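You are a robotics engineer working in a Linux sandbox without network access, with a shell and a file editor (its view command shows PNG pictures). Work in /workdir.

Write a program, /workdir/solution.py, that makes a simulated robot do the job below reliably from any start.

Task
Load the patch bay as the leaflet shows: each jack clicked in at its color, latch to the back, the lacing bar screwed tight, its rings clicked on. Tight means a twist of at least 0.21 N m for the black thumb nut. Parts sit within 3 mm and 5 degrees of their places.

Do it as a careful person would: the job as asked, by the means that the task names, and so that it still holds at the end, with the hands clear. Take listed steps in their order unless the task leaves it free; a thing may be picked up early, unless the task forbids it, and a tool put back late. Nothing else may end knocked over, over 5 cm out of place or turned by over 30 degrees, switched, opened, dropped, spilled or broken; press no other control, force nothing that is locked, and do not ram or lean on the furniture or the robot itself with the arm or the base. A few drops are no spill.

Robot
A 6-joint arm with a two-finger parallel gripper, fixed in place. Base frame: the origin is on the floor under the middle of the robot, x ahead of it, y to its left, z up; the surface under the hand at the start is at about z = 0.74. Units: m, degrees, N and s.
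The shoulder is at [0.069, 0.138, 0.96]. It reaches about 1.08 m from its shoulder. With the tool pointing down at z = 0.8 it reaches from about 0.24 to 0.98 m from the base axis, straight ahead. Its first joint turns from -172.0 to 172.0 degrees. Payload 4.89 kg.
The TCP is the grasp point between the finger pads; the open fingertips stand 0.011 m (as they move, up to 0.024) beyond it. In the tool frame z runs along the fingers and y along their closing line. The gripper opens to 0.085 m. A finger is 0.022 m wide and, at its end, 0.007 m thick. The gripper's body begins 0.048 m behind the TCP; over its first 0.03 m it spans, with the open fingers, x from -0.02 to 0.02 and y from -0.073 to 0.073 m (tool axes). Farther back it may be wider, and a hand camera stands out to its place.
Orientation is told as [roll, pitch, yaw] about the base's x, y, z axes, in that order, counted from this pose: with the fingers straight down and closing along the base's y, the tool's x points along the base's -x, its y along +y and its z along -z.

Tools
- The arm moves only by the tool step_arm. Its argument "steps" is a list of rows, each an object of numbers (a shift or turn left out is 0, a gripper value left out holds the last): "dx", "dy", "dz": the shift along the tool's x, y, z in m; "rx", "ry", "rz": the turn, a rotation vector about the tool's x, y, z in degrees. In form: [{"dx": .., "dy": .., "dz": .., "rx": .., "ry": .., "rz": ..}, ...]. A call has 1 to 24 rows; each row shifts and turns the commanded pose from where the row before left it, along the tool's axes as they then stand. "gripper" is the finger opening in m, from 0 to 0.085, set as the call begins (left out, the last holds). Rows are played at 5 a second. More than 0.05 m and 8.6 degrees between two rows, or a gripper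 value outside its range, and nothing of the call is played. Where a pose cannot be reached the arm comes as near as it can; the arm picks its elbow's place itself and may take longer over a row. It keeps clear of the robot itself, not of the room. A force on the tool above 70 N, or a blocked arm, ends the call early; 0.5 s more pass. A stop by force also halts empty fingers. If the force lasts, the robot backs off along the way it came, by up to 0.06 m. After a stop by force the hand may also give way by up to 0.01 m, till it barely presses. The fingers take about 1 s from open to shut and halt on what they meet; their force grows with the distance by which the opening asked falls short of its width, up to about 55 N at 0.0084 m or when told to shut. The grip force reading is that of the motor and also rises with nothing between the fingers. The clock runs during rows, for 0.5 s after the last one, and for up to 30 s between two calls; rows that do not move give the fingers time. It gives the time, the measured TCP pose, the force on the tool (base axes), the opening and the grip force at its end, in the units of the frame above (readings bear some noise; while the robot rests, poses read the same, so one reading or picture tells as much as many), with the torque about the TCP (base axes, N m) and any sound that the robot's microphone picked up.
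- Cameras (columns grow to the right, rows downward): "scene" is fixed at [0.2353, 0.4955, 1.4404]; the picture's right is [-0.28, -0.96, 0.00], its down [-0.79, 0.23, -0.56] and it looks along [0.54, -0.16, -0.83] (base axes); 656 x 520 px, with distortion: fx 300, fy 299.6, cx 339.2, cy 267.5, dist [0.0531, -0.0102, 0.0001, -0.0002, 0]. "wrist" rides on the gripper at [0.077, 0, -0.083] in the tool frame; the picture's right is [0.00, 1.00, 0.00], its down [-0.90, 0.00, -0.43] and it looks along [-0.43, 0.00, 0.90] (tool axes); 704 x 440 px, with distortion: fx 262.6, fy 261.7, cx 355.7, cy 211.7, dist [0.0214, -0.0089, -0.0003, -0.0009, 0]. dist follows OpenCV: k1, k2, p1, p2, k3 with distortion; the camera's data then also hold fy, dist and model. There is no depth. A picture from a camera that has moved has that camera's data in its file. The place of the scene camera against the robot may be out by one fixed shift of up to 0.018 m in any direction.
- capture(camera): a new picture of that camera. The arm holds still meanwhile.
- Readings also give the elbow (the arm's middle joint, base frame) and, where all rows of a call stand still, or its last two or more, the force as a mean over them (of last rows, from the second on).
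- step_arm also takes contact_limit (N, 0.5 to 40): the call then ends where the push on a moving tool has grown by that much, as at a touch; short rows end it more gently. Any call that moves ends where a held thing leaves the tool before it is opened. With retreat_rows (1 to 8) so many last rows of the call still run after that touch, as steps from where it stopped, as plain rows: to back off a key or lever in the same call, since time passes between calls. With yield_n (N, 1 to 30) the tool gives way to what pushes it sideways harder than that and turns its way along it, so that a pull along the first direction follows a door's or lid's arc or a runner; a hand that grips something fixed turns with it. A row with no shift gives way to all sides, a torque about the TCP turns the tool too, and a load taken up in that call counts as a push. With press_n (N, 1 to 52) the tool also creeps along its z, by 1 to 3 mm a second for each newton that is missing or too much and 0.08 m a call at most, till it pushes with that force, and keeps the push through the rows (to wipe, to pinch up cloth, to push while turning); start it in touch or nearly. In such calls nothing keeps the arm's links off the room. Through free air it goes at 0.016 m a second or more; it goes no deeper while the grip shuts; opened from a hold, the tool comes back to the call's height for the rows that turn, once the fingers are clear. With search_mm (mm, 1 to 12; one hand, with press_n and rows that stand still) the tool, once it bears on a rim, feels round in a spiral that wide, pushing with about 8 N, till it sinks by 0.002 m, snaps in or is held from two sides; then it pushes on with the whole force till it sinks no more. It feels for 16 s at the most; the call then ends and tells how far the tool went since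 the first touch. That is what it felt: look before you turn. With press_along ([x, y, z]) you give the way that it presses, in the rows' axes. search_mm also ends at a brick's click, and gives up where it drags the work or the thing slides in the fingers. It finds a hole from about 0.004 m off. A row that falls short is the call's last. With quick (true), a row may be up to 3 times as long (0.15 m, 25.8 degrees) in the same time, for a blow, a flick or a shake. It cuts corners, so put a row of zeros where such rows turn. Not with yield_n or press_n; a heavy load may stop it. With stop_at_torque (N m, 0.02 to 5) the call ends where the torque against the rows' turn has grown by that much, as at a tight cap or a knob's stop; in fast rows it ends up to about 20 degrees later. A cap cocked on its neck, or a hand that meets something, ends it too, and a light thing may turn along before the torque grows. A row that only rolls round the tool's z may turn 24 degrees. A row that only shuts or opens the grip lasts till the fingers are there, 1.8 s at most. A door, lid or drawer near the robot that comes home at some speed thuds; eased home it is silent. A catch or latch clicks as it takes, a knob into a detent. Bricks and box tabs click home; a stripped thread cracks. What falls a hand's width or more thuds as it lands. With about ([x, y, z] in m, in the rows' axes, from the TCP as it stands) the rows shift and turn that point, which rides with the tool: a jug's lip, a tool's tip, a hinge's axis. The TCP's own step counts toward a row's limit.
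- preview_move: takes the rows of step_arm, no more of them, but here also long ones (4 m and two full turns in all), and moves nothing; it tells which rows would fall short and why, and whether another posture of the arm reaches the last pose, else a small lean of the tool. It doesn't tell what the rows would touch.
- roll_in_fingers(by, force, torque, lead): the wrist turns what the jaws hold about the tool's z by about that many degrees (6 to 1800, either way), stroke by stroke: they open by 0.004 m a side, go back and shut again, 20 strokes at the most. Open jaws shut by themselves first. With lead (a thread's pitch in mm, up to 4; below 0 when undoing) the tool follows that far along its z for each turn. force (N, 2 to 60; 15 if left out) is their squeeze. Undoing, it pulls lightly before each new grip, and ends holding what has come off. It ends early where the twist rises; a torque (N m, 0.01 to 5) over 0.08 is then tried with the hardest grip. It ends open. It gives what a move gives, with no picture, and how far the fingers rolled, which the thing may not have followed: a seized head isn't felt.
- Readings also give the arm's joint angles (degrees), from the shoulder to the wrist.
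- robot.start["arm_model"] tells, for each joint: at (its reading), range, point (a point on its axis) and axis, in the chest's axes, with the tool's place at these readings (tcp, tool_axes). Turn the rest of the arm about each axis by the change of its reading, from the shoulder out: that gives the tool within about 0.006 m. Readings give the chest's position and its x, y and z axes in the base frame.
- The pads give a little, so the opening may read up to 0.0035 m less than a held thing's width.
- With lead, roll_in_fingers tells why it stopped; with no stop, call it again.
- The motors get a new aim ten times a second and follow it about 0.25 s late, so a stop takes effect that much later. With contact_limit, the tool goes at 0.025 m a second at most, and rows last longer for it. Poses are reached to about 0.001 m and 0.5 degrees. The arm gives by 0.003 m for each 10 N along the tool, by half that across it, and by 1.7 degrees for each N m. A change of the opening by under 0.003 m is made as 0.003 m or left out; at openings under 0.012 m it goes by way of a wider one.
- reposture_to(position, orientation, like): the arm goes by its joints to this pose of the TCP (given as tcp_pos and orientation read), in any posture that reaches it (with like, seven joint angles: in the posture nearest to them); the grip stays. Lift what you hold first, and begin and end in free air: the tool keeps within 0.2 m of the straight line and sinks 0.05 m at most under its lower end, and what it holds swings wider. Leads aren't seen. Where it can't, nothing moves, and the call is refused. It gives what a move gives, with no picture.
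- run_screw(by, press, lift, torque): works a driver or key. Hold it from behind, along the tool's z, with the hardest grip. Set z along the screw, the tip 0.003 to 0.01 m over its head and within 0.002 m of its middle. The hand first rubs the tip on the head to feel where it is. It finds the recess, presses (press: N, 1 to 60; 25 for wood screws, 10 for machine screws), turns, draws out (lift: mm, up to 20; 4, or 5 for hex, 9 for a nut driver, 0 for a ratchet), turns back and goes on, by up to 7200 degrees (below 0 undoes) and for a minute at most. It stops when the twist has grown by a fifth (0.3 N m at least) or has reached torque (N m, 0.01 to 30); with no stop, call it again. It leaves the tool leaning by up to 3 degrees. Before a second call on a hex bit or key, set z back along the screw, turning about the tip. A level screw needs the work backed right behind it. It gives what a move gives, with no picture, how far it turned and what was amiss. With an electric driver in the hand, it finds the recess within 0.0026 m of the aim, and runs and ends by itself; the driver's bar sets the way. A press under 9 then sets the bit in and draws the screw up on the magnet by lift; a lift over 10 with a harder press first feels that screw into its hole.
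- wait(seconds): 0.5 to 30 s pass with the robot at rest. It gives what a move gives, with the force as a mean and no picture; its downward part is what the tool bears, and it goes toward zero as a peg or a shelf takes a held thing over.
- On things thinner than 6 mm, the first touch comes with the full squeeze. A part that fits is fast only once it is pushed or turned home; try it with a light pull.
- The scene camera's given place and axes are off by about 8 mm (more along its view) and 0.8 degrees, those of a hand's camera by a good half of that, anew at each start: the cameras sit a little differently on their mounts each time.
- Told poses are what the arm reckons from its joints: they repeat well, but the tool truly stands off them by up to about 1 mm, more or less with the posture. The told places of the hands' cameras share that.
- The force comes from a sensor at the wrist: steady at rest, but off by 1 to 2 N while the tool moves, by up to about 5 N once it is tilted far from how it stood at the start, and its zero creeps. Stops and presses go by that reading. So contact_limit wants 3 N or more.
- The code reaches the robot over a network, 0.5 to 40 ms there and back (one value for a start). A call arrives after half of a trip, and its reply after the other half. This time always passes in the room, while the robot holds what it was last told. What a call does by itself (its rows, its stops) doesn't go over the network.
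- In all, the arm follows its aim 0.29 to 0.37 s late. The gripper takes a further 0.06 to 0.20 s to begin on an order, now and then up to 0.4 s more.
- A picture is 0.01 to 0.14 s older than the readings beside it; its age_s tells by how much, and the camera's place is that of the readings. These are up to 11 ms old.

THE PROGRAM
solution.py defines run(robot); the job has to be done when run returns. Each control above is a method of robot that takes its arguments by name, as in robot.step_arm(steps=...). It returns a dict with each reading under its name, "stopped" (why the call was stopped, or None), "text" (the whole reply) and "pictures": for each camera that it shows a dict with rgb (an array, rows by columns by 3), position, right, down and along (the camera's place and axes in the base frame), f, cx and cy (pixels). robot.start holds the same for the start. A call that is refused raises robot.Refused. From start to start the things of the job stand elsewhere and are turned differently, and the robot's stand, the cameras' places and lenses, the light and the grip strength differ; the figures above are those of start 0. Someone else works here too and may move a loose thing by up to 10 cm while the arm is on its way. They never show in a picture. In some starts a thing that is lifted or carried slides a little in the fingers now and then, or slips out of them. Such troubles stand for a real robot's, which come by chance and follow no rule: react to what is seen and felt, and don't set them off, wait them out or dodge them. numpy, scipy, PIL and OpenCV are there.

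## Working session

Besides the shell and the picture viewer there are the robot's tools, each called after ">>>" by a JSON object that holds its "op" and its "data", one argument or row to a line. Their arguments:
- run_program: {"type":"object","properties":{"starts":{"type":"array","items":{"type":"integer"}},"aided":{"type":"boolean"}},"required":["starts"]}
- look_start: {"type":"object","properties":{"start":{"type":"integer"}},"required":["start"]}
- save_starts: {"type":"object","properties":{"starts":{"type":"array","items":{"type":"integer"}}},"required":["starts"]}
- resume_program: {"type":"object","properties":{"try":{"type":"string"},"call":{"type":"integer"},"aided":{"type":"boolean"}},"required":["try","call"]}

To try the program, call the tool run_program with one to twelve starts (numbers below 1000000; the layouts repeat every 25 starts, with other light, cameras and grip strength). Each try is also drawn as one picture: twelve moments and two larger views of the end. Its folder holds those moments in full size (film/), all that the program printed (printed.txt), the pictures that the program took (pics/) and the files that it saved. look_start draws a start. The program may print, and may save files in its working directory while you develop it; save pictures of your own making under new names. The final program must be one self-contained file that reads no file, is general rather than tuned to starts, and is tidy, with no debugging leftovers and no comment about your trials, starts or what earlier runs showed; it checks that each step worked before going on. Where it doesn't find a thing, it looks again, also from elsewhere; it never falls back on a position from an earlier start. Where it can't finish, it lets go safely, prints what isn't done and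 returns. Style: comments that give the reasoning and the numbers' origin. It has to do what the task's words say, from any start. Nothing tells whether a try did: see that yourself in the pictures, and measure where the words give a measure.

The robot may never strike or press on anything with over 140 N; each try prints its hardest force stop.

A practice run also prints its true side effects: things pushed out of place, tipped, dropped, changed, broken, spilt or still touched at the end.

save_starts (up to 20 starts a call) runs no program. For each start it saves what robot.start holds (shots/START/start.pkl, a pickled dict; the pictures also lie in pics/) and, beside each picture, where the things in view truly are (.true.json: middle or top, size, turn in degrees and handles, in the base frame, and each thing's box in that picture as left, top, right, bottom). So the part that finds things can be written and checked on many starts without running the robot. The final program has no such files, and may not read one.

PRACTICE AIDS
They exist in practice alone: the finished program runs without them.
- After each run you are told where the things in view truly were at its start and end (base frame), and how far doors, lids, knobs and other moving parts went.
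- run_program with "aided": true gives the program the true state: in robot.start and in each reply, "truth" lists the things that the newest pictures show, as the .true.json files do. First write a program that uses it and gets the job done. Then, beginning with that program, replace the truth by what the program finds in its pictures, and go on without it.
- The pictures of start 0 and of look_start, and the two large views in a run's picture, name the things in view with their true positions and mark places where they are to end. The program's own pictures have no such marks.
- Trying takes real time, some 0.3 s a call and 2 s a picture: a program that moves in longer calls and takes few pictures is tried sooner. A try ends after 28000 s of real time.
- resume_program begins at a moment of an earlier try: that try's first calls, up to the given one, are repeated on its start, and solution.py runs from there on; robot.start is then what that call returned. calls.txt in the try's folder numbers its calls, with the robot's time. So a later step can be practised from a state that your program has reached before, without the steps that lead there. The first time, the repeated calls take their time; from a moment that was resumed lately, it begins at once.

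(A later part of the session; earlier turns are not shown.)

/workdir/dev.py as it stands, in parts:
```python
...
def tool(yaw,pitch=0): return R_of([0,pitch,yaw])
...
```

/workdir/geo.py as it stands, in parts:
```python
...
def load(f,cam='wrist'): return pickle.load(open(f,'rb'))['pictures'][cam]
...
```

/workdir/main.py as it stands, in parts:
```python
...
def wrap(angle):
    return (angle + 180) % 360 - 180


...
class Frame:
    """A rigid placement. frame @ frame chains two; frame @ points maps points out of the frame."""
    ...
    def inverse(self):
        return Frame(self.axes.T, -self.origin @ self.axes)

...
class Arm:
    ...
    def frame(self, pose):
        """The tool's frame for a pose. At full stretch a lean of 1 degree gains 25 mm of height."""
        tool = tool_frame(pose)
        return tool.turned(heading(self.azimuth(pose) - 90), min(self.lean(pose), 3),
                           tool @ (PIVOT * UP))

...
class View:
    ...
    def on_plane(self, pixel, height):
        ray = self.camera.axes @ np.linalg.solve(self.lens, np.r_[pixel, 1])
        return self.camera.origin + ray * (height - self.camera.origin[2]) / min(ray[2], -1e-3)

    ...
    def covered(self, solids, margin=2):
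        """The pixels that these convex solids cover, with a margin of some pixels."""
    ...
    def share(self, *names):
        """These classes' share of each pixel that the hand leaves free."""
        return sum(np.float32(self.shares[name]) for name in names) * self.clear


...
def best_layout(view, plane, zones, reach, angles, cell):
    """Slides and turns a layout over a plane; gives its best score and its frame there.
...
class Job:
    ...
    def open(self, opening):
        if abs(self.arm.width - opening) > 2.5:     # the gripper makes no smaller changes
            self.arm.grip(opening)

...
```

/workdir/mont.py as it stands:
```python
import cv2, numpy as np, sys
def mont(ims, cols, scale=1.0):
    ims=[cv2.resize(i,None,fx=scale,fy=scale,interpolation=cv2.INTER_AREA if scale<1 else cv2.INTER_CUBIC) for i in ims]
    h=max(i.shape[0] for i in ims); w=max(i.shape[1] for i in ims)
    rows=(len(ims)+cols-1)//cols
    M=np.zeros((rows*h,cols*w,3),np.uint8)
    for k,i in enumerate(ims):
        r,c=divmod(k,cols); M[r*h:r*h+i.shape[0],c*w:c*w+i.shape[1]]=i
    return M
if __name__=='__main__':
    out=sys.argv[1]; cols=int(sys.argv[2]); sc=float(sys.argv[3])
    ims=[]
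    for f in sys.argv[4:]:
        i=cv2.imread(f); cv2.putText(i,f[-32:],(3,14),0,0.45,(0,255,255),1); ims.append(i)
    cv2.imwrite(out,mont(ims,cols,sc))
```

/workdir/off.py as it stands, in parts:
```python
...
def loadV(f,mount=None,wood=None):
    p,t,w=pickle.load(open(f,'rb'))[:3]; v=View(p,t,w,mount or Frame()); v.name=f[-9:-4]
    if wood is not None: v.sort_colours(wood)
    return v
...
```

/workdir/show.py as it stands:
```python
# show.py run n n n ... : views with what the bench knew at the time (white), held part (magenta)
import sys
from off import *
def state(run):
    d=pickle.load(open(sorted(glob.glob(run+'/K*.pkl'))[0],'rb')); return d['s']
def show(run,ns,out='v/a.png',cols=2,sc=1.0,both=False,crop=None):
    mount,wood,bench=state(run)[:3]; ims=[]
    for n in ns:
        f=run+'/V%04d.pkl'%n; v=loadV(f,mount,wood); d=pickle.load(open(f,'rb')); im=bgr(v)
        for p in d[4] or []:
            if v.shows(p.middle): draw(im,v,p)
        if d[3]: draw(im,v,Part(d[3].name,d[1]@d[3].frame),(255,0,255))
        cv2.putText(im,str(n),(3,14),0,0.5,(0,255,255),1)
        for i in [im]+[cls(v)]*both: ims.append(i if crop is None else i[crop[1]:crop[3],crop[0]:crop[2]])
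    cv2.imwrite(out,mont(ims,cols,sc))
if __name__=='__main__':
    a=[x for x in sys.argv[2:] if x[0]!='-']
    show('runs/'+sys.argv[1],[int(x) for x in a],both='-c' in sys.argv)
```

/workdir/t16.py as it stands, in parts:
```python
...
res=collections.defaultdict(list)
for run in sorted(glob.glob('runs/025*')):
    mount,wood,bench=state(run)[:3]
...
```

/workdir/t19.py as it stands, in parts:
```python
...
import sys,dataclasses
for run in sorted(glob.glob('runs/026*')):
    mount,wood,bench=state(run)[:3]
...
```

>>> {"op": "run_program", "data": {
  "starts": [0,2,7,15,18],
  "aided": true
}}

```text
start 0: the program ran to its end; ended at 290 s after 133 calls; force stops 0; side effects: none; picture: runs/039_start0/film.png
truly, at the start (base frame, m): lacing bar middle [0.747, 0.482, 0.748], turned -83.0 degrees; bar spacer middle [0.465, 0.464, 0.761], turned -88.0 degrees; bar spacer middle [0.68, -0.062, 0.761], turned -142.0 degrees; blue network jack middle [0.474, 0.229, 0.748], turned -103.0 degrees; blue network jack middle [0.546, 0.727, 0.748], turned 66.0 degrees; yellow network jack middle [0.452, 0.622, 0.748], turned 46.0 degrees; blue network jack middle [0.544, 0.449, 0.748], turned 119.0 degrees; cream coax coupler middle [0.465, 0.41, 0.748], turned -43.0 degrees; red network jack middle [0.421, 0.205, 0.748], turned -114.0 degrees; green network jack middle [0.523, 0.337, 0.748], turned -105.0 degrees; blue network jack middle [0.38, 0.665, 0.748], turned -179.0 degrees; yellow network jack middle [0.55, 0.562, 0.748], turned -134.0 degrees; cream coax coupler middle [0.468, 0.685, 0.748], turned 59.0 degrees; red network jack middle [0.456, 0.123, 0.748], turned 114.0 degrees; green network jack middle [0.53, 0.194, 0.748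], turned -106.0 degrees; black thumb nut middle [0.655, 0.72, 0.749], turned -120.0 degrees
truly, at the end (base frame, m): lacing bar middle [0.694, 0.43, 0.759], turned -91.0 degrees; bar spacer middle [0.662, 0.568, 0.793], turned -88.0 degrees; bar spacer middle [0.662, 0.232, 0.793], turned -141.0 degrees; blue network jack middle [0.474, 0.229, 0.748], turned -103.0 degrees; blue network jack middle [0.546, 0.727, 0.748], turned 66.0 degrees; yellow network jack middle [0.452, 0.622, 0.748], turned 46.0 degrees; blue network jack middle [0.544, 0.449, 0.748], turned 119.0 degrees; cream coax coupler middle [0.465, 0.41, 0.748], turned -43.0 degrees; red network jack middle [0.421, 0.205, 0.748], turned -114.0 degrees; green network jack middle [0.523, 0.337, 0.748], turned -105.0 degrees; blue network jack middle [0.38, 0.665, 0.748], turned -179.0 degrees; yellow network jack middle [0.55, 0.562, 0.748], turned -134.0 degrees; cream coax coupler middle [0.468, 0.685, 0.748], turned 59.0 degrees; red network jack middle [0.456, 0.123, 0.748], turned 114.0 degrees; green network jack middle [0.53, 0.194, 0.748], turned -106.0 degrees; black thumb nut middle [0.655, 0.72, 0.749], turned -120.0 degrees
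[82] bar: there was no room to take the part; trying again
[84] bar: there was no room to take the part; trying again
[86] bar: there was no room to take the part; trying again
[99] bar: there was no room to take the part; trying again
[103] bar: there was no room to take the part; trying again
[116] bar: there was no room to take the part; trying again
[120] bar: there was no room to take the part; trying again
[133] bar: there was no room to take the part; trying again
^^^^^^^^^^^^^^^^^^^^^^^^^^^^^^^^^^^^^^^^^^^^^^^^^^^^^^^^^^^^^^^^^^^^^^^^^^^^^^^^^
  File "<string>", line 11, in <module>
  File "/workdir/main.py", line 1850, in persist
    raise Missing("it failed eight times")
main.Missing: it failed eight times

start 2: the program ran to its end; ended at 321 s after 160 calls; force stops 0; side effects: none; picture: runs/039_start2/film.png
truly, at the start (base frame, m): lacing bar middle [0.309, 0.764, 0.748], turned 139.0 degrees; bar spacer middle [0.137, 0.972, 0.761], turned -158.0 degrees; bar spacer middle [0.388, 0.449, 0.761], turned -171.0 degrees; blue network jack middle [0.126, 0.488, 0.748], turned -138.0 degrees; blue network jack middle [-0.005, 0.77, 0.748], turned 166.0 degrees; yellow network jack middle [-0.065, 0.694, 0.748], turned -120.0 degrees; blue network jack middle [0.155, 0.586, 0.748], turned 57.0 degrees; cream coax coupler middle [0.302, 0.338, 0.748], turned 89.0 degrees; red network jack middle [0.333, 0.404, 0.757], turned -46.0 degrees; green network jack middle [0.227, 0.466, 0.748], turned -50.0 degrees; blue network jack middle [-0.087, 0.745, 0.757], turned -57.0 degrees; yellow network jack middle [0.108, 0.627, 0.748], turned 14.0 degrees; cream coax coupler middle [0.095, 0.522, 0.748], turned -151.0 degrees;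 red network jack middle [0.376, 0.395, 0.748], turned -141.0 degrees; green network jack middle [0.174, 0.434, 0.748], turned 114.0 degrees; black thumb nut middle [-0.068, 0.802, 0.749], turned -58.0 degrees
truly, at the end (base frame, m): lacing bar middle [0.272, 0.708, 0.76], turned 135.0 degrees; bar spacer middle [0.375, 0.561, 0.793], turned 158.0 degrees; bar spacer middle [0.138, 0.799, 0.793], turned -156.0 degrees; blue network jack middle [0.126, 0.488, 0.748], turned -138.0 degrees; blue network jack middle [-0.005, 0.77, 0.748], turned 166.0 degrees; yellow network jack middle [-0.065, 0.694, 0.748], turned -120.0 degrees; blue network jack middle [0.155, 0.586, 0.748], turned 57.0 degrees; cream coax coupler middle [0.302, 0.338, 0.748], turned 89.0 degrees; red network jack middle [0.333, 0.404, 0.757], turned -46.0 degrees; green network jack middle [0.227, 0.466, 0.748], turned -50.0 degrees; blue network jack middle [-0.087, 0.745, 0.757], turned -57.0 degrees; yellow network jack middle [0.108, 0.627, 0.748], turned 14.0 degrees; cream coax coupler middle [0.095, 0.522, 0.748], turned -151.0 degrees; red network jack middle [0.376, 0.395, 0.748], turned -141.0 degrees; green network jack middle [0.174, 0.434, 0.748], turned 114.0 degrees; black thumb nut middle [-0.068, 0.802, 0.749], turned -58.0 degrees
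[110] bar: there was no room to take the part; trying again
[112] bar: there was no room to take the part; trying again
[114] bar: there was no room to take the part; trying again
[127] bar: the fingers met something on their way; trying again
[131] bar: there was no room to take the part; trying again
[143] bar: the fingers met something on their way; trying again
[147] bar: there was no room to take the part; trying again
[160] bar: the fingers met something on their way; trying again
^^^^^^^^^^^^^^^^^^^^^^^^^^^^^^^^^^^^^^^^^^^^^^^^^^^^^^^^^^^^^^^^^^^^^^^^^^^^^^^^^
  File "<string>", line 11, in <module>
  File "/workdir/main.py", line 1850, in persist
    raise Missing("it failed eight times")
main.Missing: it failed eight times

start 7: the program ran to its end; ended at 445 s after 230 calls; force stops 0; side effects: none; picture: runs/039_start7/film.png
truly, at the start (base frame, m): lacing bar middle [0.403, 0.786, 0.748], turned 137.0 degrees; bar spacer middle [0.074, 0.752, 0.761], turned 85.0 degrees; bar spacer middle [0.648, 0.428, 0.761], turned 38.0 degrees; blue network jack middle [0.192, 0.568, 0.748], turned 143.0 degrees; blue network jack middle [0.092, 0.808, 0.748], turned -20.0 degrees; yellow network jack middle [0.042, 0.64, 0.748], turned 2.0 degrees; blue network jack middle [0.233, 0.616, 0.748], turned -118.0 degrees; cream coax coupler middle [0.424, 0.388, 0.748], turned 138.0 degrees; red network jack middle [0.251, 0.418, 0.748], turned -66.0 degrees; green network jack middle [0.295, 0.534, 0.748], turned 13.0 degrees; yellow network jack middle [0.157, 0.628, 0.748], turned -62.0 degrees; cream coax coupler middle [0.113, 0.911, 0.748], turned -17.0 degrees; red network jack middle [0.391, 0.287, 0.748], turned 102.0 degrees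; green network jack middle [0.229, 0.508, 0.748], turned -80.0 degrees; black thumb nut middle [0.246, 0.96, 0.749], turned -178.0 degrees; black thumb nut middle [0.579, 0.468, 0.749], turned -167.0 degrees
truly, at the end (base frame, m): lacing bar middle [0.326, 0.68, 0.822], turned -45.0 degrees; bar spacer middle [0.445, 0.561, 0.793], turned 49.0 degrees; blue network jack middle [0.192, 0.568, 0.748], turned 143.0 degrees; blue network jack middle [0.092, 0.808, 0.748], turned -20.0 degrees; yellow network jack middle [0.042, 0.64, 0.748], turned 2.0 degrees; blue network jack middle [0.214, 0.603, 0.748], turned -142.0 degrees; cream coax coupler middle [0.414, 0.379, 0.748], turned 154.0 degrees; red network jack middle [0.251, 0.418, 0.748], turned -66.0 degrees; green network jack middle [0.266, 0.498, 0.748], turned -66.0 degrees; yellow network jack middle [0.157, 0.628, 0.748], turned -62.0 degrees; red network jack middle [0.391, 0.287, 0.748], turned 102.0 degrees; green network jack middle [0.229, 0.508, 0.748], turned -80.0 degrees; black thumb nut middle [0.579, 0.468, 0.749], turned -167.0 degrees; cable ring middle [0.1, 0.977, 0.752], turned 136.0 degrees; cable ring middle [0.515, 0.53, 0.752], turned -63.0 degrees; cable ring middle [0.022, 0.812, 0.763], turned -49.0 degrees
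[230] done

start 15: the program ran to its end; ended at 537 s after 295 calls; force stops 0; side effects: none; picture: runs/039_start15/film.png
truly, at the start (base frame, m): lacing bar middle [0.88, 0.353, 0.748], turned -89.0 degrees; bar spacer middle [0.939, 0.417, 0.761], turned -106.0 degrees; bar spacer middle [0.965, 0.14, 0.761], turned -45.0 degrees; blue network jack middle [0.697, 0.207, 0.748], turned -61.0 degrees; blue network jack middle [0.639, 0.687, 0.748], turned 152.0 degrees; yellow network jack middle [0.668, 0.424, 0.748], turned 171.0 degrees; blue network jack middle [0.607, 0.448, 0.748], turned -152.0 degrees; cream coax coupler middle [0.676, 0.322, 0.748], turned 174.0 degrees; red network jack middle [0.582, 0.091, 0.748], turned 89.0 degrees; green network jack middle [0.641, 0.375, 0.748], turned 20.0 degrees; blue network jack middle [0.677, 0.598, 0.748], turned -177.0 degrees; yellow network jack middle [0.716, 0.503, 0.748], turned -153.0 degrees; cream coax coupler middle [0.633, 0.494, 0.748], turned -2.0 degrees; red network jack middle [0.64, -0.008, 0.748], turned 70.0 degrees; green network jack middle [0.657, 0.122, 0.748], turned -88.0 degrees; black thumb nut middle [0.923, 0.477, 0.749], turned -171.0 degrees
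truly, at the end (base frame, m): lacing bar middle [0.64, 0.064, 0.747], turned -166.0 degrees; blue network jack middle [0.697, 0.207, 0.748], turned -61.0 degrees; cream coax coupler middle [0.676, 0.322, 0.748], turned 174.0 degrees; red network jack middle [0.535, -0.007, 0.748], turned 94.0 degrees; red network jack middle [0.64, -0.008, 0.748], turned 70.0 degrees; green network jack middle [0.665, 0.141, 0.748], turned -87.0 degrees; black thumb nut middle [0.846, -0.077, 0.749], turned -36.0 degrees; cable ring middle [0.725, -0.012, 0.752], turned 98.0 degrees
[107] bar: the move ended early (stopped in row 4: the held thing left the tool; the commanded p
[163] bar: the move ended early (stopped in row 12: the held thing left the tool; the commanded 
n.py", line 1717, in fetch
    part, grasp = self.choose(name, goal)
                  ~~~~~~~~~~~^^^^^^^^^^^^
  File "/workdir/main.py", line 1699, in choose
    raise Missing("no such part shows anywhere")
main.Missing: no such part shows anywhere

start 18: the program ran to its end; ended at 360 s after 176 calls; force stops 0; side effects: none; picture: runs/039_start18/film.png
truly, at the start (base frame, m): lacing bar middle [0.639, 0.448, 0.748], turned -47.0 degrees; bar spacer middle [0.277, 0.328, 0.761], turned -129.0 degrees; bar spacer middle [0.587, 0.033, 0.761], turned -103.0 degrees; blue network jack middle [0.649, 0.115, 0.748], turned 66.0 degrees; blue network jack middle [0.447, 0.549, 0.748], turned -91.0 degrees; yellow network jack middle [0.307, 0.268, 0.748], turned 175.0 degrees; blue network jack middle [0.485, 0.193, 0.748], turned -45.0 degrees; cream coax coupler middle [0.507, 0.242, 0.748], turned 124.0 degrees; red network jack middle [0.739, -0.007, 0.748], turned -99.0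 degrees; green network jack middle [0.679, 0.037, 0.748], turned -35.0 degrees; blue network jack middle [0.264, 0.395, 0.748], turned -13.0 degrees; yellow network jack middle [0.42, 0.231, 0.748], turned 39.0 degrees; cream coax coupler middle [0.286, 0.656, 0.748], turned -173.0 degrees; red network jack middle [0.625, -0.009, 0.748], turned 83.0 degrees; green network jack middle [0.587, 0.105, 0.748], turned -43.0 degrees; black thumb nut middle [0.354, 0.359, 0.749], turned 61.0 degrees
truly, at the end (base frame, m): lacing bar middle [0.618, 0.358, 0.76], turned -46.0 degrees; bar spacer middle [0.49, 0.446, 0.793], turned -119.0 degrees; blue network jack middle [0.649, 0.115, 0.748], turned 66.0 degrees; blue network jack middle [0.447, 0.549, 0.748], turned -91.0 degrees; yellow network jack middle [0.307, 0.268, 0.748], turned 175.0 degrees; blue network jack middle [0.485, 0.193, 0.748], turned -45.0 degrees; cream coax coupler middle [0.507, 0.242, 0.748], turned 124.0 degrees; red network jack middle [0.739, -0.007, 0.748], turned -99.0 degrees; green network jack middle [0.679, 0.037, 0.748], turned -35.0 degrees; blue network jack middle [0.264, 0.395, 0.748], turned -13.0 degrees; yellow network jack middle [0.42, 0.231, 0.748], turned 39.0 degrees; cream coax coupler middle [0.286, 0.656, 0.748], turned -173.0 degrees; red network jack middle [0.625, -0.009, 0.748], turned 83.0 degrees; green network jack middle [0.587, 0.105, 0.748], turned -43.0 degrees; black thumb nut middle [0.354, 0.359, 0.749], turned 61.0 degrees; black thumb nut middle [0.822, 0.247, 0.749], turned -43.0 degrees
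[94] bar: there was no room to take the part; trying again
[98] bar: there was no room to take the part; trying again
[112] bar: there was no room to take the part; trying again
[128] bar: there was no room to take the part; trying again
[144] bar: there was no room to take the part; trying again
[159] bar: there was no room to take the part; trying again
[163] bar: there was no room to take the part; trying again
[176] bar: there was no room to take the part; trying again
^^^^^^^^^^^^^^^^^^^^^^^^^^^^^^^^^^^^^^^^^^^^^^^^^^^^^^^^^^^^^^^^^^^^^^^^^^^^^^^^^
  File "<string>", line 11, in <module>
  File "/workdir/main.py", line 1850, in persist
    raise Missing("it failed eight times")
main.Missing: it failed eight times
```

```bash
cd /workdir; python lg.py 039 1500
```

```text
## 039_start0 steps 1 main.Missing: it failed eight times
   [73]STEP 0 bar [74]FD[-22 72 121 ] TRUE [-29.4 82.6 19.6] [0.356, 0.015, 0.016] [82]S0 drag bar None !!there was no room to take the part [84]S0 drag bar None !!there was no room to take the part [86]S0 drag bar None !!there was no room to take the part holes 0 0 bar 1.99 [-31.5 79.4 20. ] -1.0 0.0 [94]S0 drag bar [[694. 432. 789. -90. 0. 0.] !!there was no room to take the part [103]S0 drag bar None !!there was no room to take the part holes 0 0 bar 2.0 [-30.4 79.4 20.5] -1.0 0.0 [111]S0 drag bar [[694. 431. 788. -90. 0. 0.] !!there was no room to take the part [120]S0 drag bar None !!there was no room to take the part holes 0 0 bar 2.0 [-30.4 79.4 21. ] -1.0 0.0 [128]S0 drag bar [[694. 431. 790. -90. 0. 0.] !!there was no room to take the part main.Missing: it failed eight times
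## 039_start15 steps 2 main.Missing: no such part shows anywhere
   [82]STEP 0 bar [83]FD[ -0 62 121 ] TRUE [ -0.9 118.4 6.6] [0.356, 0.015, 0.016] holes 0 0 bar 1.99 [ -0.5 121.1 6.5] -0.0 0.0 holes 0 0 holes 0 0 [101]S0 [105]ba.stand 12.0 !!DROP holes 0 0 bar 1.99 [ 0. 124. 8.5] 0.0 0.0 holes 0 0 holes 0 0 [121]S0 [125]ba.stand 12.0 holes 2 3 [137]ba.fit 14.7
   [138]STEP 1 bar [139]FD[251 -82 75 ] TRUE [264.2 -91.4 7.6] [0.356, 0.015, 0.016] [147]S0 holes 0 0 bar 1.77 [269.5 -79.6 6.5] -113.0 0.0 holes 0 0 holes 0 0 [161]ba.stand 14.7 !!DROP holes 1 0 bar 1.02 [ 5.8 47.5 -1.5] -20.5 0.0 [231]S1 holes 1 0 bar 1.06 [48.1 51.8 63. ] 1.4 -0.07 [295]S1 main.Missing: no such part shows anywhere
## 039_start18 steps 1 main.Missing: it failed eight times
   [75]STEP 0 bar [76]FD[-16 76 120 ] TRUE [-16.6 77.1 19.6] [0.356, 0.015, 0.016] holes 1 0 bar 1.9 [-18.7 77.4 17.5] -1.0 0.0 [90]S0 drag bar [[618. 362. 786. 45. 0. 0.] !!there was no room to take the part [98]S0 drag bar None !!there was no room to take the part holes 1 1 bar 1.89 [-20. 77.2 17.5] -1.0 0.0 [107]S0 drag bar [[617. 363. 786. 45. 0. 0.] !!there was no room to take the part holes 1 1 bar 1.89 [-20.1 77.2 17.5] -1.0 0.0 [123]S0 drag bar [[617. 363. 786. 45. 0. 0.] !!there was no room to take the part holes 1 1 bar 1.87 [-19.2 77.4 16.5] -1.0 0.0 [139]S0 drag bar [[618. 362. 785. 45. 0. 0.] !!there was no room to take the part holes 1 1 bar 1.92 [-20. 78.1 18.5] -1.0 0.0 [155]S0 drag bar [[618. 364. 787. -45. 0. 0.] !!there was no room to take the part [163]S0 drag bar None !!there was no room to take the part holes 1 1 bar 1.88 [-18.9 78.2 16.5] -1.0 0.0 [172]S0 drag bar [[618. 363. 785. -45. 0. 0.] !!there was no room to take the part main.Missing: it failed eight times
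## 039_start2 steps 2 main.Missing: it failed eight times
   [83]STEP 0 bar [84]FD[ -1 58 120 ] TRUE [-21.8 139. 7.9] [0.356, 0.015, 0.016] holes 2 3 [94]S0 holes 2 3 [100]ba.fit 15.2
   [101]STEP 1 bar [102]FD[ -7 81 120 ] TRUE [-9.6 80.3 19.9] [0.356, 0.015, 0.016] [110]S0 drag bar None !!there was no room to take the part [112]S0 drag bar None !!there was no room to take the part [114]S0 drag bar None !!there was no room to take the part holes 1 1 bar 1.93 [-5.6 81.4 17.5] 0.5 0.0 [123]S0 [126]ba.stand 0 !!the fingers met something on their way [131]S0 drag bar None !!there was no room to take the part holes 1 2 bar 1.93 [-6.1 81.4 18.5] 0.3 0.03 [139]S0 [142]ba.stand 0 !!the fingers met something on their way [147]S0 drag bar None !!there was no room to take the part holes 1 1 bar 1.93 [-3.7 81.1 19. ] 0.6 -0.03 [156]S0 [159]ba.stand 0 !!the fingers met something on their way main.Missing: it failed eight times
## 039_start7 steps 4 [230] !! done
   [73]STEP 0 bar [74]FD[ -0 53 116 ] TRUE [ -0.7 109.2 7.4] [0.356, 0.015, 0.016] holes 1 0 bar 1.45 [ -5.1 109.9 -1.5] 0.0 0.0 holes 2 0 holes 2 0 [92]S0 [96]ba.stand 16.1 holes 0 0 bar 1.99 [315.5 -23.6 7.5] -162.5 0.0 holes 0 0 holes 0 0 [116]ba.stand 12.0 holes 2 3 [128]ba.fit 14.9
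   [129]STEP 1 bar [130]FD[235 -4 77 ] TRUE [237.9 -28.1 7.4] [0.356, 0.015, 0.016] [138]S0 holes 0 0 bar 1.99 [238. -26.7 10. ] -165.8 -0.0 holes 0 0 holes 0 0 [152]ba.stand 12.0 holes 2 3 [163]ba.fit 14.9
   [164]STEP 2 bar [165]FD[300 -7 75 ] TRUE [300.1 -11. 8.4] [0.356, 0.015, 0.016] [173]S0 holes 2 3 [179]ba.fit 15.1Traceback (most recent call last):
  File "/workdir/lg.py", line 19, in <module>
    t=l.split(': ',1)[1].replace('; trying again','')
      ~~~~~~~~~~~~~~~^^^
IndexError: list index out of range
```

```bash
cd /workdir; sed -i 's/t=l.split(.: .,1)\[1\]/t=l.split(": ",1)[-1]/' lg.py; grep -n -A9 'drag bar \[\[' runs/039_start0/log.txt | cut -c1-200 | head -30; grep -n -A9 'drag bar \[\[' runs/039_start18/log.txt | cut -c1-200 | head -12; python lg.py 039_start7 1500 | tail -2; cat t29.py; python t29.py 2>&1 | tail -30
```

```text
85:[94] drag bar [[694. 432. 789. -90.   0.   0.]
86- [744. 432. 789. -90.   0.   0.]]
87-   #95 step_arm 1 {'gripper': 0.0} t=198.2 [0.6729, 0.4003, 0.9625] [0.2, 5.0, 179.9] F=[0.0, 0.1, -0.2] w=0.0  
88-   #96 step_arm 24 {} t=203.8 [0.6869, 0.4211, 0.8796] [-0.1, 1.8, 4.9] F=[1.0, -0.8, 0.0] w=0.0  
89-   #97 step_arm 15 {} t=207.4 [0.6942, 0.4324, 0.8337] [0.0, 0.3, -89.7] F=[1.3, -0.2, -0.1] w=0.0  
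90-   #98 step_arm 12 {'contact_limit': 6} t=210.4 [0.6946, 0.4326, 0.7897] [0.0, 0.2, -89.7] F=[0.9, -0.3, 1.1] w=0.0 stopped in row 12: the force on the tool changed by as much as was asked; the com
91-   #99 step_arm 11 {'contact_limit': 25} t=213.3 [0.7447, 0.4316, 0.7895] [0.0, 0.3, -89.7] F=[0.8, 0.2, 0.0] w=0.0  
92-[99] !! bar: there was no room to take the part; trying again
93-   #100 step_arm 4 {'contact_limit': 15} t=216.0 [0.7446, 0.4315, 0.8348] [0.0, 0.3, -89.7] F=[0.7, -0.2, -0.5] w=0.0  
94-   #101 step_arm 1 {'gripper': 0.035} t=217.4 [0.7446, 0.4315, 0.8348] [0.0, 0.3, -89.7] F=[0.7, -0.3, -0.1] w=0.0347  
--
106:[111] drag bar [[694. 431. 788. -90.   0.   0.]
107- [744. 431. 788. -90.   0.   0.]]
108-   #112 step_arm 1 {'gripper': 0.0} t=236.3 [0.6732, 0.4001, 0.9629] [0.0, 5.0, -179.9] F=[1.1, -0.2, 0.2] w=0.0  
109-   #113 step_arm 24 {} t=241.8 [0.6871, 0.4208, 0.8792] [-0.1, 2.0, 4.9] F=[1.2, -0.5, 0.6] w=0.0  
110-   #114 step_arm 15 {} t=245.5 [0.6945, 0.431, 0.8333] [0.0, 0.1, -90.1] F=[0.9, -0.9, 0.4] w=0.0  
111-   #115 step_arm 12 {'contact_limit': 6} t=248.5 [0.6948, 0.4311, 0.7897] [0.0, 0.1, -90.1] F=[1.4, 0.1, 1.1] w=0.0 stopped in row 12: the force on the tool changed by as much as was asked; the co
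112-   #116 step_arm 11 {'contact_limit': 25} t=251.4 [0.7434, 0.4313, 0.7896] [0.0, 0.1, -90.1] F=[0.4, -0.6, -0.4] w=0.0  
113-[116] !! bar: there was no room to take the part; trying again
114-   #117 step_arm 4 {'contact_limit': 15} t=254.1 [0.7439, 0.4311, 0.8346] [0.0, 0.1, -90.1] F=[0.8, -0.5, -1.2] w=0.0  
115-   #118 step_arm 1 {'gripper': 0.035} t=255.9 [0.7439, 0.4311, 0.8346] [0.0, 0.1, -90.1] F=[0.6, -0.1, -0.9] w=0.0347  
--
127:[128] drag bar [[694. 431. 790. -90.   0.   0.]
128- [744. 431. 790. -90.   0.   0.]]
129-   #129 step_arm 1 {'gripper': 0.0} t=274.6 [0.6726, 0.4002, 0.9621] [-0.1, 5.1, -179.9] F=[1.0, 0.2, 0.1] w=0.0  
130-   #130 step_arm 24 {} t=280.1 [0.6872, 0.4204, 0.8797] [-0.3, 1.7, 5.0] F=[1.1, 0.2, 0.2] w=0.0  
131-   #131 step_arm 15 {} t=283.8 [0.6941, 0.4302, 0.8347] [0.0, 0.0, -90.1] F=[1.3, -0.1, 0.5] w=0.0  
132-   #132 step_arm 12 {'contact_limit': 6} t=286.8 [0.6946, 0.431, 0.7895] [0.0, 0.0, -90.0] F=[0.8, -0.2, 0.7] w=0.0 stopped in row 12: the force on the tool changed by as much as was asked; the co
133-   #133 step_arm 11 {'contact_limit': 25} t=289.7 [0.7445, 0.431, 0.7894] [0.0, 0.0, -90.0] F=[0.3, -0.3, -0.1] w=0.0  
134-[133] !! bar: there was no room to take the part; trying again
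74:[90] drag bar [[618. 362. 786.  45.   0.   0.]
75- [653. 397. 786.  45.   0.   0.]]
76-   #91 step_arm 1 {'gripper': 0.0} t=182.9 [0.6647, 0.3816, 0.9638] [-0.2, 5.1, 45.3] F=[0.0, -0.5, 0.7] w=0.0  
77-   #92 step_arm 6 {} t=184.7 [0.6183, 0.3624, 0.8315] [0.2, -0.2, 45.3] F=[0.2, -0.1, 0.8] w=0.0  
78-   #93 step_arm 12 {'contact_limit': 6} t=187.4 [0.6188, 0.3625, 0.7925] [0.1, -0.1, 45.3] F=[0.3, -0.2, 1.0] w=0.0 stopped in row 11: the force on the tool changed by as much as was asked; the com
79-   #94 step_arm 11 {'contact_limit': 25} t=190.3 [0.6531, 0.3972, 0.7923] [0.1, -0.1, 44.8] F=[-0.3, -0.4, 0.7] w=0.0  
80-[94] !! bar: there was no room to take the part; trying again
81-   #95 step_arm 4 {'contact_limit': 15} t=192.9 [0.6529, 0.3971, 0.8372] [0.1, -0.1, 44.8] F=[0.1, -0.6, 0.6] w=0.0  
82-   #96 step_arm 1 {'gripper': 0.035} t=194.3 [0.6529, 0.3971, 0.8372] [0.1, -0.1, 44.8] F=[0.1, -0.6, 0.4] w=0.0347  
83-   #97 step_arm 6 {} t=196.1 [0.6321, 0.3763, 0.9773] [-0.2, 4.9, 44.8] F=[-0.1, -0.3, 0.9] w=0.0347  
--
95:[107] drag bar [[617. 363. 786.  45.   0.   0.]
   [164]STEP 2 bar [165]FD[300 -7 75 ] TRUE [300.1 -11. 8.4] [0.356, 0.015, 0.016] [173]S0 holes 2 3 [179]ba.fit 15.1
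   [180]STEP 3 bar [181]FD[155 3 91 ] TRUE [158.1 -67.2 7.4] [0.356, 0.015, 0.016] holes 1 0 bar 1.11 [-47.1 38.6 95.6] -6.5 0.19 [197]S0 holes 0 0 bar 1.99 [158.4 -69.4 9.5] 176.6 0.0 holes 0 0 holes 0 0 [211]ba.stand 12.0 holes 2 3 [223]ba.fit 14.9 !![230] !! done
import glob,re,collections,sys
C=collections.Counter(); D=collections.Counter(); runs=0
for f in sorted(glob.glob('runs/0*/log.txt')):
    if f[5:8] not in ('025','026','036') and f[5:8]<'038': continue
    L=open(f).read()
    if 'forced' in L: continue
    runs+=1; last=None
    for l in L.split('\n'):
        w=l.split()
        if len(w)>3 and w[1]=='pick': last=('jack' if w[2] in('blue','red','green','yellow','cream') else w[2],w[3]); C[last]+=1
        if '!!' in l and 'left the tool' in l: D[last]+=1
print(runs); 
for k in sorted(C): print(k,C[k],D[k])
21
('bar', 'fit') 18 0
('jack', 'fit') 253 10
('jack', 'shift') 87 5
('jack', 'stand') 256 5
('nut', 'fit') 36 0
('nut', 'shift') 9 0
('nut', 'stand') 16 0
('ring', 'fit') 55 1
('ring', 'shift') 52 1
('ring', 'stand') 54 1
('spacer', 'fit') 38 2
('spacer', 'shift') 24 1
('spacer', 'stand') 2 0
```

```bash
cd /workdir; ls runs/039_start18/V* | tail -22 | tr '\n' ' '; python show.py 039_start18 86 87 88 90 && echo ok
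```

```text
runs/039_start18/V0098.pkl runs/039_start18/V0100.pkl runs/039_start18/V0103.pkl runs/039_start18/V0105.pkl runs/039_start18/V0107.pkl runs/039_start18/V0116.pkl runs/039_start18/V0119.pkl runs/039_start18/V0121.pkl runs/039_start18/V0123.pkl runs/039_start18/V0132.pkl runs/039_start18/V0135.pkl runs/039_start18/V0137.pkl runs/039_start18/V0139.pkl runs/039_start18/V0148.pkl runs/039_start18/V0151.pkl runs/039_start18/V0153.pkl runs/039_start18/V0155.pkl runs/039_start18/V0163.pkl runs/039_start18/V0165.pkl runs/039_start18/V0168.pkl runs/039_start18/V0170.pkl runs/039_start18/V0172.pkl Traceback (most recent call last):
  File "/workdir/show.py", line 18, in <module>
    show('runs/'+sys.argv[1],[int(x) for x in a],both='-c' in sys.argv)
    ~~~~^^^^^^^^^^^^^^^^^^^^^^^^^^^^^^^^^^^^^^^^^^^^^^^^^^^^^^^^^^^^^^^
  File "/workdir/show.py", line 7, in show
    mount,wood,bench=state(run)[:3]; ims=[]
                     ~~~~~^^^^^
  File "/workdir/show.py", line 5, in state
    d=pickle.load(open(sorted(glob.glob(run+'/K*.pkl'))[0],'rb')); return d['s']
                       ~~~~~~~~~~~~~~~~~~~~~~~~~~~~~~~~^^^
IndexError: list index out of range
```

```bash
cd /workdir; cat off.py t30.py show.py; ls runs | tr '\n' ' '
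```

```text
import pickle, numpy as np, cv2, glob, json
import main as M
from main import *
from mont import mont
def he0():
    h=np.load('/workdir/he0.npy'); return Frame(cv2.Rodrigues(h[:3])[0],1000*h[3:])
def tool_of(r): return Frame(Rotation.from_euler("xyz", r["orientation"], degrees=True).as_matrix()@tool_axes(0,0),1000*np.array(r['tcp_pos']))
def oldview(f,mount=None):
    r=pickle.load(open(f,'rb')); q=r.get('prev',r)
    return View(r['pictures']['wrist'],tool_of(q),1000*q['width'],mount or Frame())
COL={'red':(0,0,255),'orange':(0,140,255),'yellow':(0,255,255),'green':(0,200,0),'blue':(255,60,0),'pale':(255,255,255),'dark':(200,0,200)}
def cls(v):
    im=sum(v.shares[k][...,None]*np.float32(c) for k,c in COL.items()); im=im.clip(0,255); im[~v.clear]*=0.5
    return im.astype('u1')
def bgr(v): return np.ascontiguousarray(v.rgb[...,::-1].clip(0,255).astype('u1'))
def loadV(f,mount=None,wood=None):
    p,t,w=pickle.load(open(f,'rb'))[:3]; v=View(p,t,w,mount or Frame()); v.name=f[-9:-4]
    if wood is not None: v.sort_colours(wood)
    return v
def draw(im,v,part,col=(255,255,255),sc=1,off=(0,0)):
    for pc in part.shape.pieces:
        h=cv2.convexHull(np.int32(((v.project(part.frame@pc)-off+0.5)*sc-0.5)*16)); cv2.polylines(im,[h],True,col,1,cv2.LINE_AA,4)
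def truth(s):
    T={}
    for f in glob.glob(f'/workdir/shots/{s}/**/*.true.json',recursive=True):
        for t in json.load(open(f))['things']: T[(t['name'],tuple(t['centre']))]=t
    return list(T.values())
def kind(n): return next((k for k in ('nut','ring','spacer','cream','blue','red','green','yellow','bar') if k in n),None)
def bearings(run,nclose=10):
    V=[loadV(f) for f in sorted(glob.glob(run+'/V*.pkl'))]
    n=next(i for i,v in enumerate(V) if v.tool.origin[2]<1080)
    views=V[n-10:n]; close=V[n:n+nclose]; wood=wood_colour(views)
    for v in V[:n+nclose]: v.sort_colours(wood)
    panel=spot_panel(V[n-11],740)
    miss=0; mount,panel=calibrate(close,spot_panel(close[0],740) or panel)
    for v in views: v.set_mount(mount)
    b=Bench(panel,views,strip_colours(close[0],panel)); b.notice_bar(views)
    return b,views,close,mount,wood,miss
from off import *
import re
def setup(run):
    l=[x for x in open(f'runs/{run}/log.txt') if 'bearings' in x][0]
    a=[np.array([float(x) for x in m.split()]) for m in re.findall(r'\[([^\]]*)\]',l)[1:3]]
    import os
    c=f'runs/{run}/cal.pkl'
    if not os.path.exists(c):
        V=[loadV(f) for f in sorted(glob.glob(f'runs/{run}/V*.pkl'))[:26]]
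        n=next(i for i,v in enumerate(V) if v.tool.origin[2]<1080); nb=int(l.split(']')[0][1:])
        views=V[n-10:n]; close=[v for v in V[n:] if int(v.name[1:])<=nb]; wood=wood_colour(views)
        for v in V: v.sort_colours(wood)
        panel=spot_panel(V[n-11],740)
        for _ in range(2): mount,panel=calibrate(close,spot_panel(close[0],panel.origin[2]) or panel)
        for v in views: v.set_mount(mount)
        pickle.dump((mount,wood,Bench(panel,views,strip_colours(close[0],panel))),open(c,'wb'))
    return pickle.load(open(c,'rb'))
def pairs(run):
    Vs=sorted(int(f[-8:-4]) for f in glob.glob('runs/'+run+'/V*.pkl')); out=[]
    for l in open(f'runs/{run}/log.txt'):
        w=l.split()
        if len(w)>2 and w[1]=='bar':
            n=int(w[0][1:-1]); out.append(([x for x in Vs if x<=n][-2:],l.strip()))
    return out
if __name__=='__main__':
    ims=[]
    for run,k in (('038_start0',1),('038_start18',4),('038_start2',6)):
        mount,wood,b=setup(run); ns,l=pairs(run)[k]; print(run,ns,l)
        for n in ns:
            v=loadV(f'runs/{run}/V%04d.pkl'%n,mount,wood); ims+=[bgr(v)[:250],cls(v)[:250]]
    cv2.imwrite('v/a.png',mont(ims,2,1))
# show.py run n n n ... : views with what the bench knew at the time (white), held part (magenta)
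import sys
from off import *
def state(run):
    d=pickle.load(open(sorted(glob.glob(run+'/K*.pkl'))[0],'rb')); return d['s']
def show(run,ns,out='v/a.png',cols=2,sc=1.0,both=False,crop=None):
    mount,wood,bench=state(run)[:3]; ims=[]
    for n in ns:
        f=run+'/V%04d.pkl'%n; v=loadV(f,mount,wood); d=pickle.load(open(f,'rb')); im=bgr(v)
        for p in d[4] or []:
            if v.shows(p.middle): draw(im,v,p)
        if d[3]: draw(im,v,Part(d[3].name,d[1]@d[3].frame),(255,0,255))
        cv2.putText(im,str(n),(3,14),0,0.5,(0,255,255),1)
        for i in [im]+[cls(v)]*both: ims.append(i if crop is None else i[crop[1]:crop[3],crop[0]:crop[2]])
    cv2.imwrite(out,mont(ims,cols,sc))
if __name__=='__main__':
    a=[x for x in sys.argv[2:] if x[0]!='-']
    show('runs/'+sys.argv[1],[int(x) for x in a],both='-c' in sys.argv)
002_start1 003_start0 004_start0 005_start0 006_start0 007_start1 007_start11 007_start2 007_start5 007_start6 007_start8 008_start0 009_start0 010_start0 011_start0 012_start0 013_start0 014_start0 015_start0 016_start0 017_start0 018_start0 019_start0 020_start0 020_start8 021_start0 021_start13 021_start7 021_start8 022_start0 022_start7 022_start8 023_start1 023_start10 023_start11 023_start12 023_start2 023_start3 023_start4 023_start5 023_start6 023_start9 024_start1 025_start13 025_start14 025_start15 025_start16 025_start17 025_start18 025_start19 026_start0 026_start10 026_start15 026_start17 026_start2 026_start7 026_start9 027_start26 027_start28 027_start29 027_start30 027_start31 027_start36 027_start37 028_start0 028_start3 028_start5 029_start0 029_start3 030_start0 030_start3 031_start32 031_start33 031_start34 031_start35 031_start38 031_start39 031_start41 032_start34 033_start34 034_start38 035_start33 036_start27 036_start40 036_start42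 036_start43 036_start44 036_start50 036_start51 037_start0 037_start2 038_start0 038_start15 038_start18 038_start2 038_start7 039_start0 039_start15 039_start18 039_start2 039_start7 
```

```bash
cd /workdir; cat > t32.py <<'E'
from t30 import *
import sys,time
def spot(view,band,bar,reach,angles,w=0.6):
    zones=[(band,1,0,0,350,12)]
    for side in (-1,1): zones+=[(band,-w,0,side*14,350,10),(band,-0.15,side*187,0,10,10)]
    top=Frame(origin=BAR.high[2]*UP)
    s,f=best_layout(view,bar@top,zones,reach,angles,3 if reach>30 else 1.5)
    return s,f@top.inverse()
for run in sorted(glob.glob('runs/025*')+glob.glob('runs/036*')+glob.glob('runs/026*')):
    k=sorted(glob.glob(run+'/K00*.pkl'))[0]; d=pickle.load(open(k,'rb')); mount,wood,b=d['s'][:3]
    bar=[p for p in b.loose if p.name=='bar'][0]
    V=[loadV(f,mount,wood) for f in sorted(glob.glob(run+'/V*.pkl'))[:14]]
    n=next(i for i,v in enumerate(V) if v.tool.origin[2]<1080); V=V[n-10:n]
    out=[]
    for cl in ('white','pale'):
        T=[];F=[]
        for v in V:
            band=v.share(cl)*~v.covered([b.leaflet[0]@b.leaflet[1]])
            plane=Frame(origin=v.on_plane((v.size[0]/2,v.rows/2),b.floor))
            _,f=spot(v,band,plane,260,range(0,180,3)); s,f=spot(v,band,f,20,np.arange(-2,2.1,.5))
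            loc=bar.frame.inverse()@f.origin
            (T if abs(loc[1])<20 and abs(wrap(2*(f.yaw-bar.frame.yaw)))<12 else F).append((round(s,2),round(loc[0]),round(loc[1])))
        out.append((sorted(T)[::-1][:2],max(F) if F else None))
    print(run[5:],*[re.sub(r'np.float\d+|[(),]','',str(o)) for o in out],flush=True)
E
timeout 560 python t32.py
```

```text
025_start13 [0.92 0 0 0.69 58 0] 0.32 -729 347 [0.91 0 0 0.68 -38 0] 0.36 -729 347
025_start14 [0.9 0 0 0.75 10 0] 0.31 -10 946 [0.87 0 0 0.68 52 0] 0.28 -821 197
025_start15 [0.89 0 0 0.65 -46 -1] 0.35 -395 429 [0.87 0 0 0.64 -46 -1] 0.39 -385 433
025_start16 [0.94 1 0 0.93 0 0] 0.34 165 547 [0.93 0 0 0.92 0 0] 0.37 3 395
025_start17 [0.95 0 0 0.93 -1 0] 0.41 -100 407 [0.95 0 0 0.93 -1 0] 0.35 -109 406
025_start18 [0.95 1 0 0.95 1 -1] 0.38 478 609 [0.93 1 0 0.92 1 -1] 0.29 649 311
025_start19 [0.96 0 0 0.81 43 0] 0.25 284 859 [0.93 0 0 0.78 43 0] 0.4 -68 385
026_start0 [0.92 0 0 0.74 8 -1] 0.29 -726 486 [0.92 0 0 0.72 8 -1] 0.32 -158 391
026_start10 [0.91 1 0 0.88 0 -1] 0.41 -386 400 [0.9 0 0 0.86 0 0] 0.4 -373 408
026_start15 [0.89 0 0 0.65 -46 -1] 0.38 -402 428 [0.87 0 0 0.64 -46 -1] 0.4 -391 433
026_start17 [0.95 1 0 0.93 0 0] 0.4 -100 408 [0.94 0 0 0.93 0 0] 0.34 -109 407
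026_start2 [0.94 1 0 0.93 0 0] 0.34 80 566 [0.93 0 0 0.92 0 0] 0.32 -420 413
026_start7 [0.89 0 0 0.72 -22 -1] 0.31 86 615 [0.86 0 0 0.67 -22 -1] 0.3 90 617
026_start9 [0.94 0 0 0.91 0 0] 0.48 -386 419 [0.91 0 0 0.89 0 0] 0.58 -375 418
036_start27 [0.94 1 0 0.92 0 0] 0.34 90 909 [0.93 0 0 0.91 0 0] 0.33 -416 413
036_start40 [0.9 0 0 0.61 -64 -1] 0.36 -407 428 [0.89 0 0 0.66 -43 -1] 0.41 -397 433
036_start42 [0.94 0 0 0.93 0 0] 0.3 -53 410 [0.94 0 0 0.92 0 0] 0.37 -103 386
036_start43 [0.94 0 0 0.94 0 0] 0.32 469 613 [0.92 0 0 0.92 0 0] 0.3 -70 390
036_start44 [0.96 0 1 0.77 9 0] 0.36 330 576 [0.93 0 1 0.74 9 0] 0.36 330 576
036_start50 [0.9 0 0 0.72 8 0] 0.33 18 764 [0.89 0 0 0.68 9 0] 0.26 -161 393
036_start51 [0.92 0 0 0.92 -1 0] 0.31 672 383 [0.91 0 0 0.91 0 0] 0.33 672 383
```

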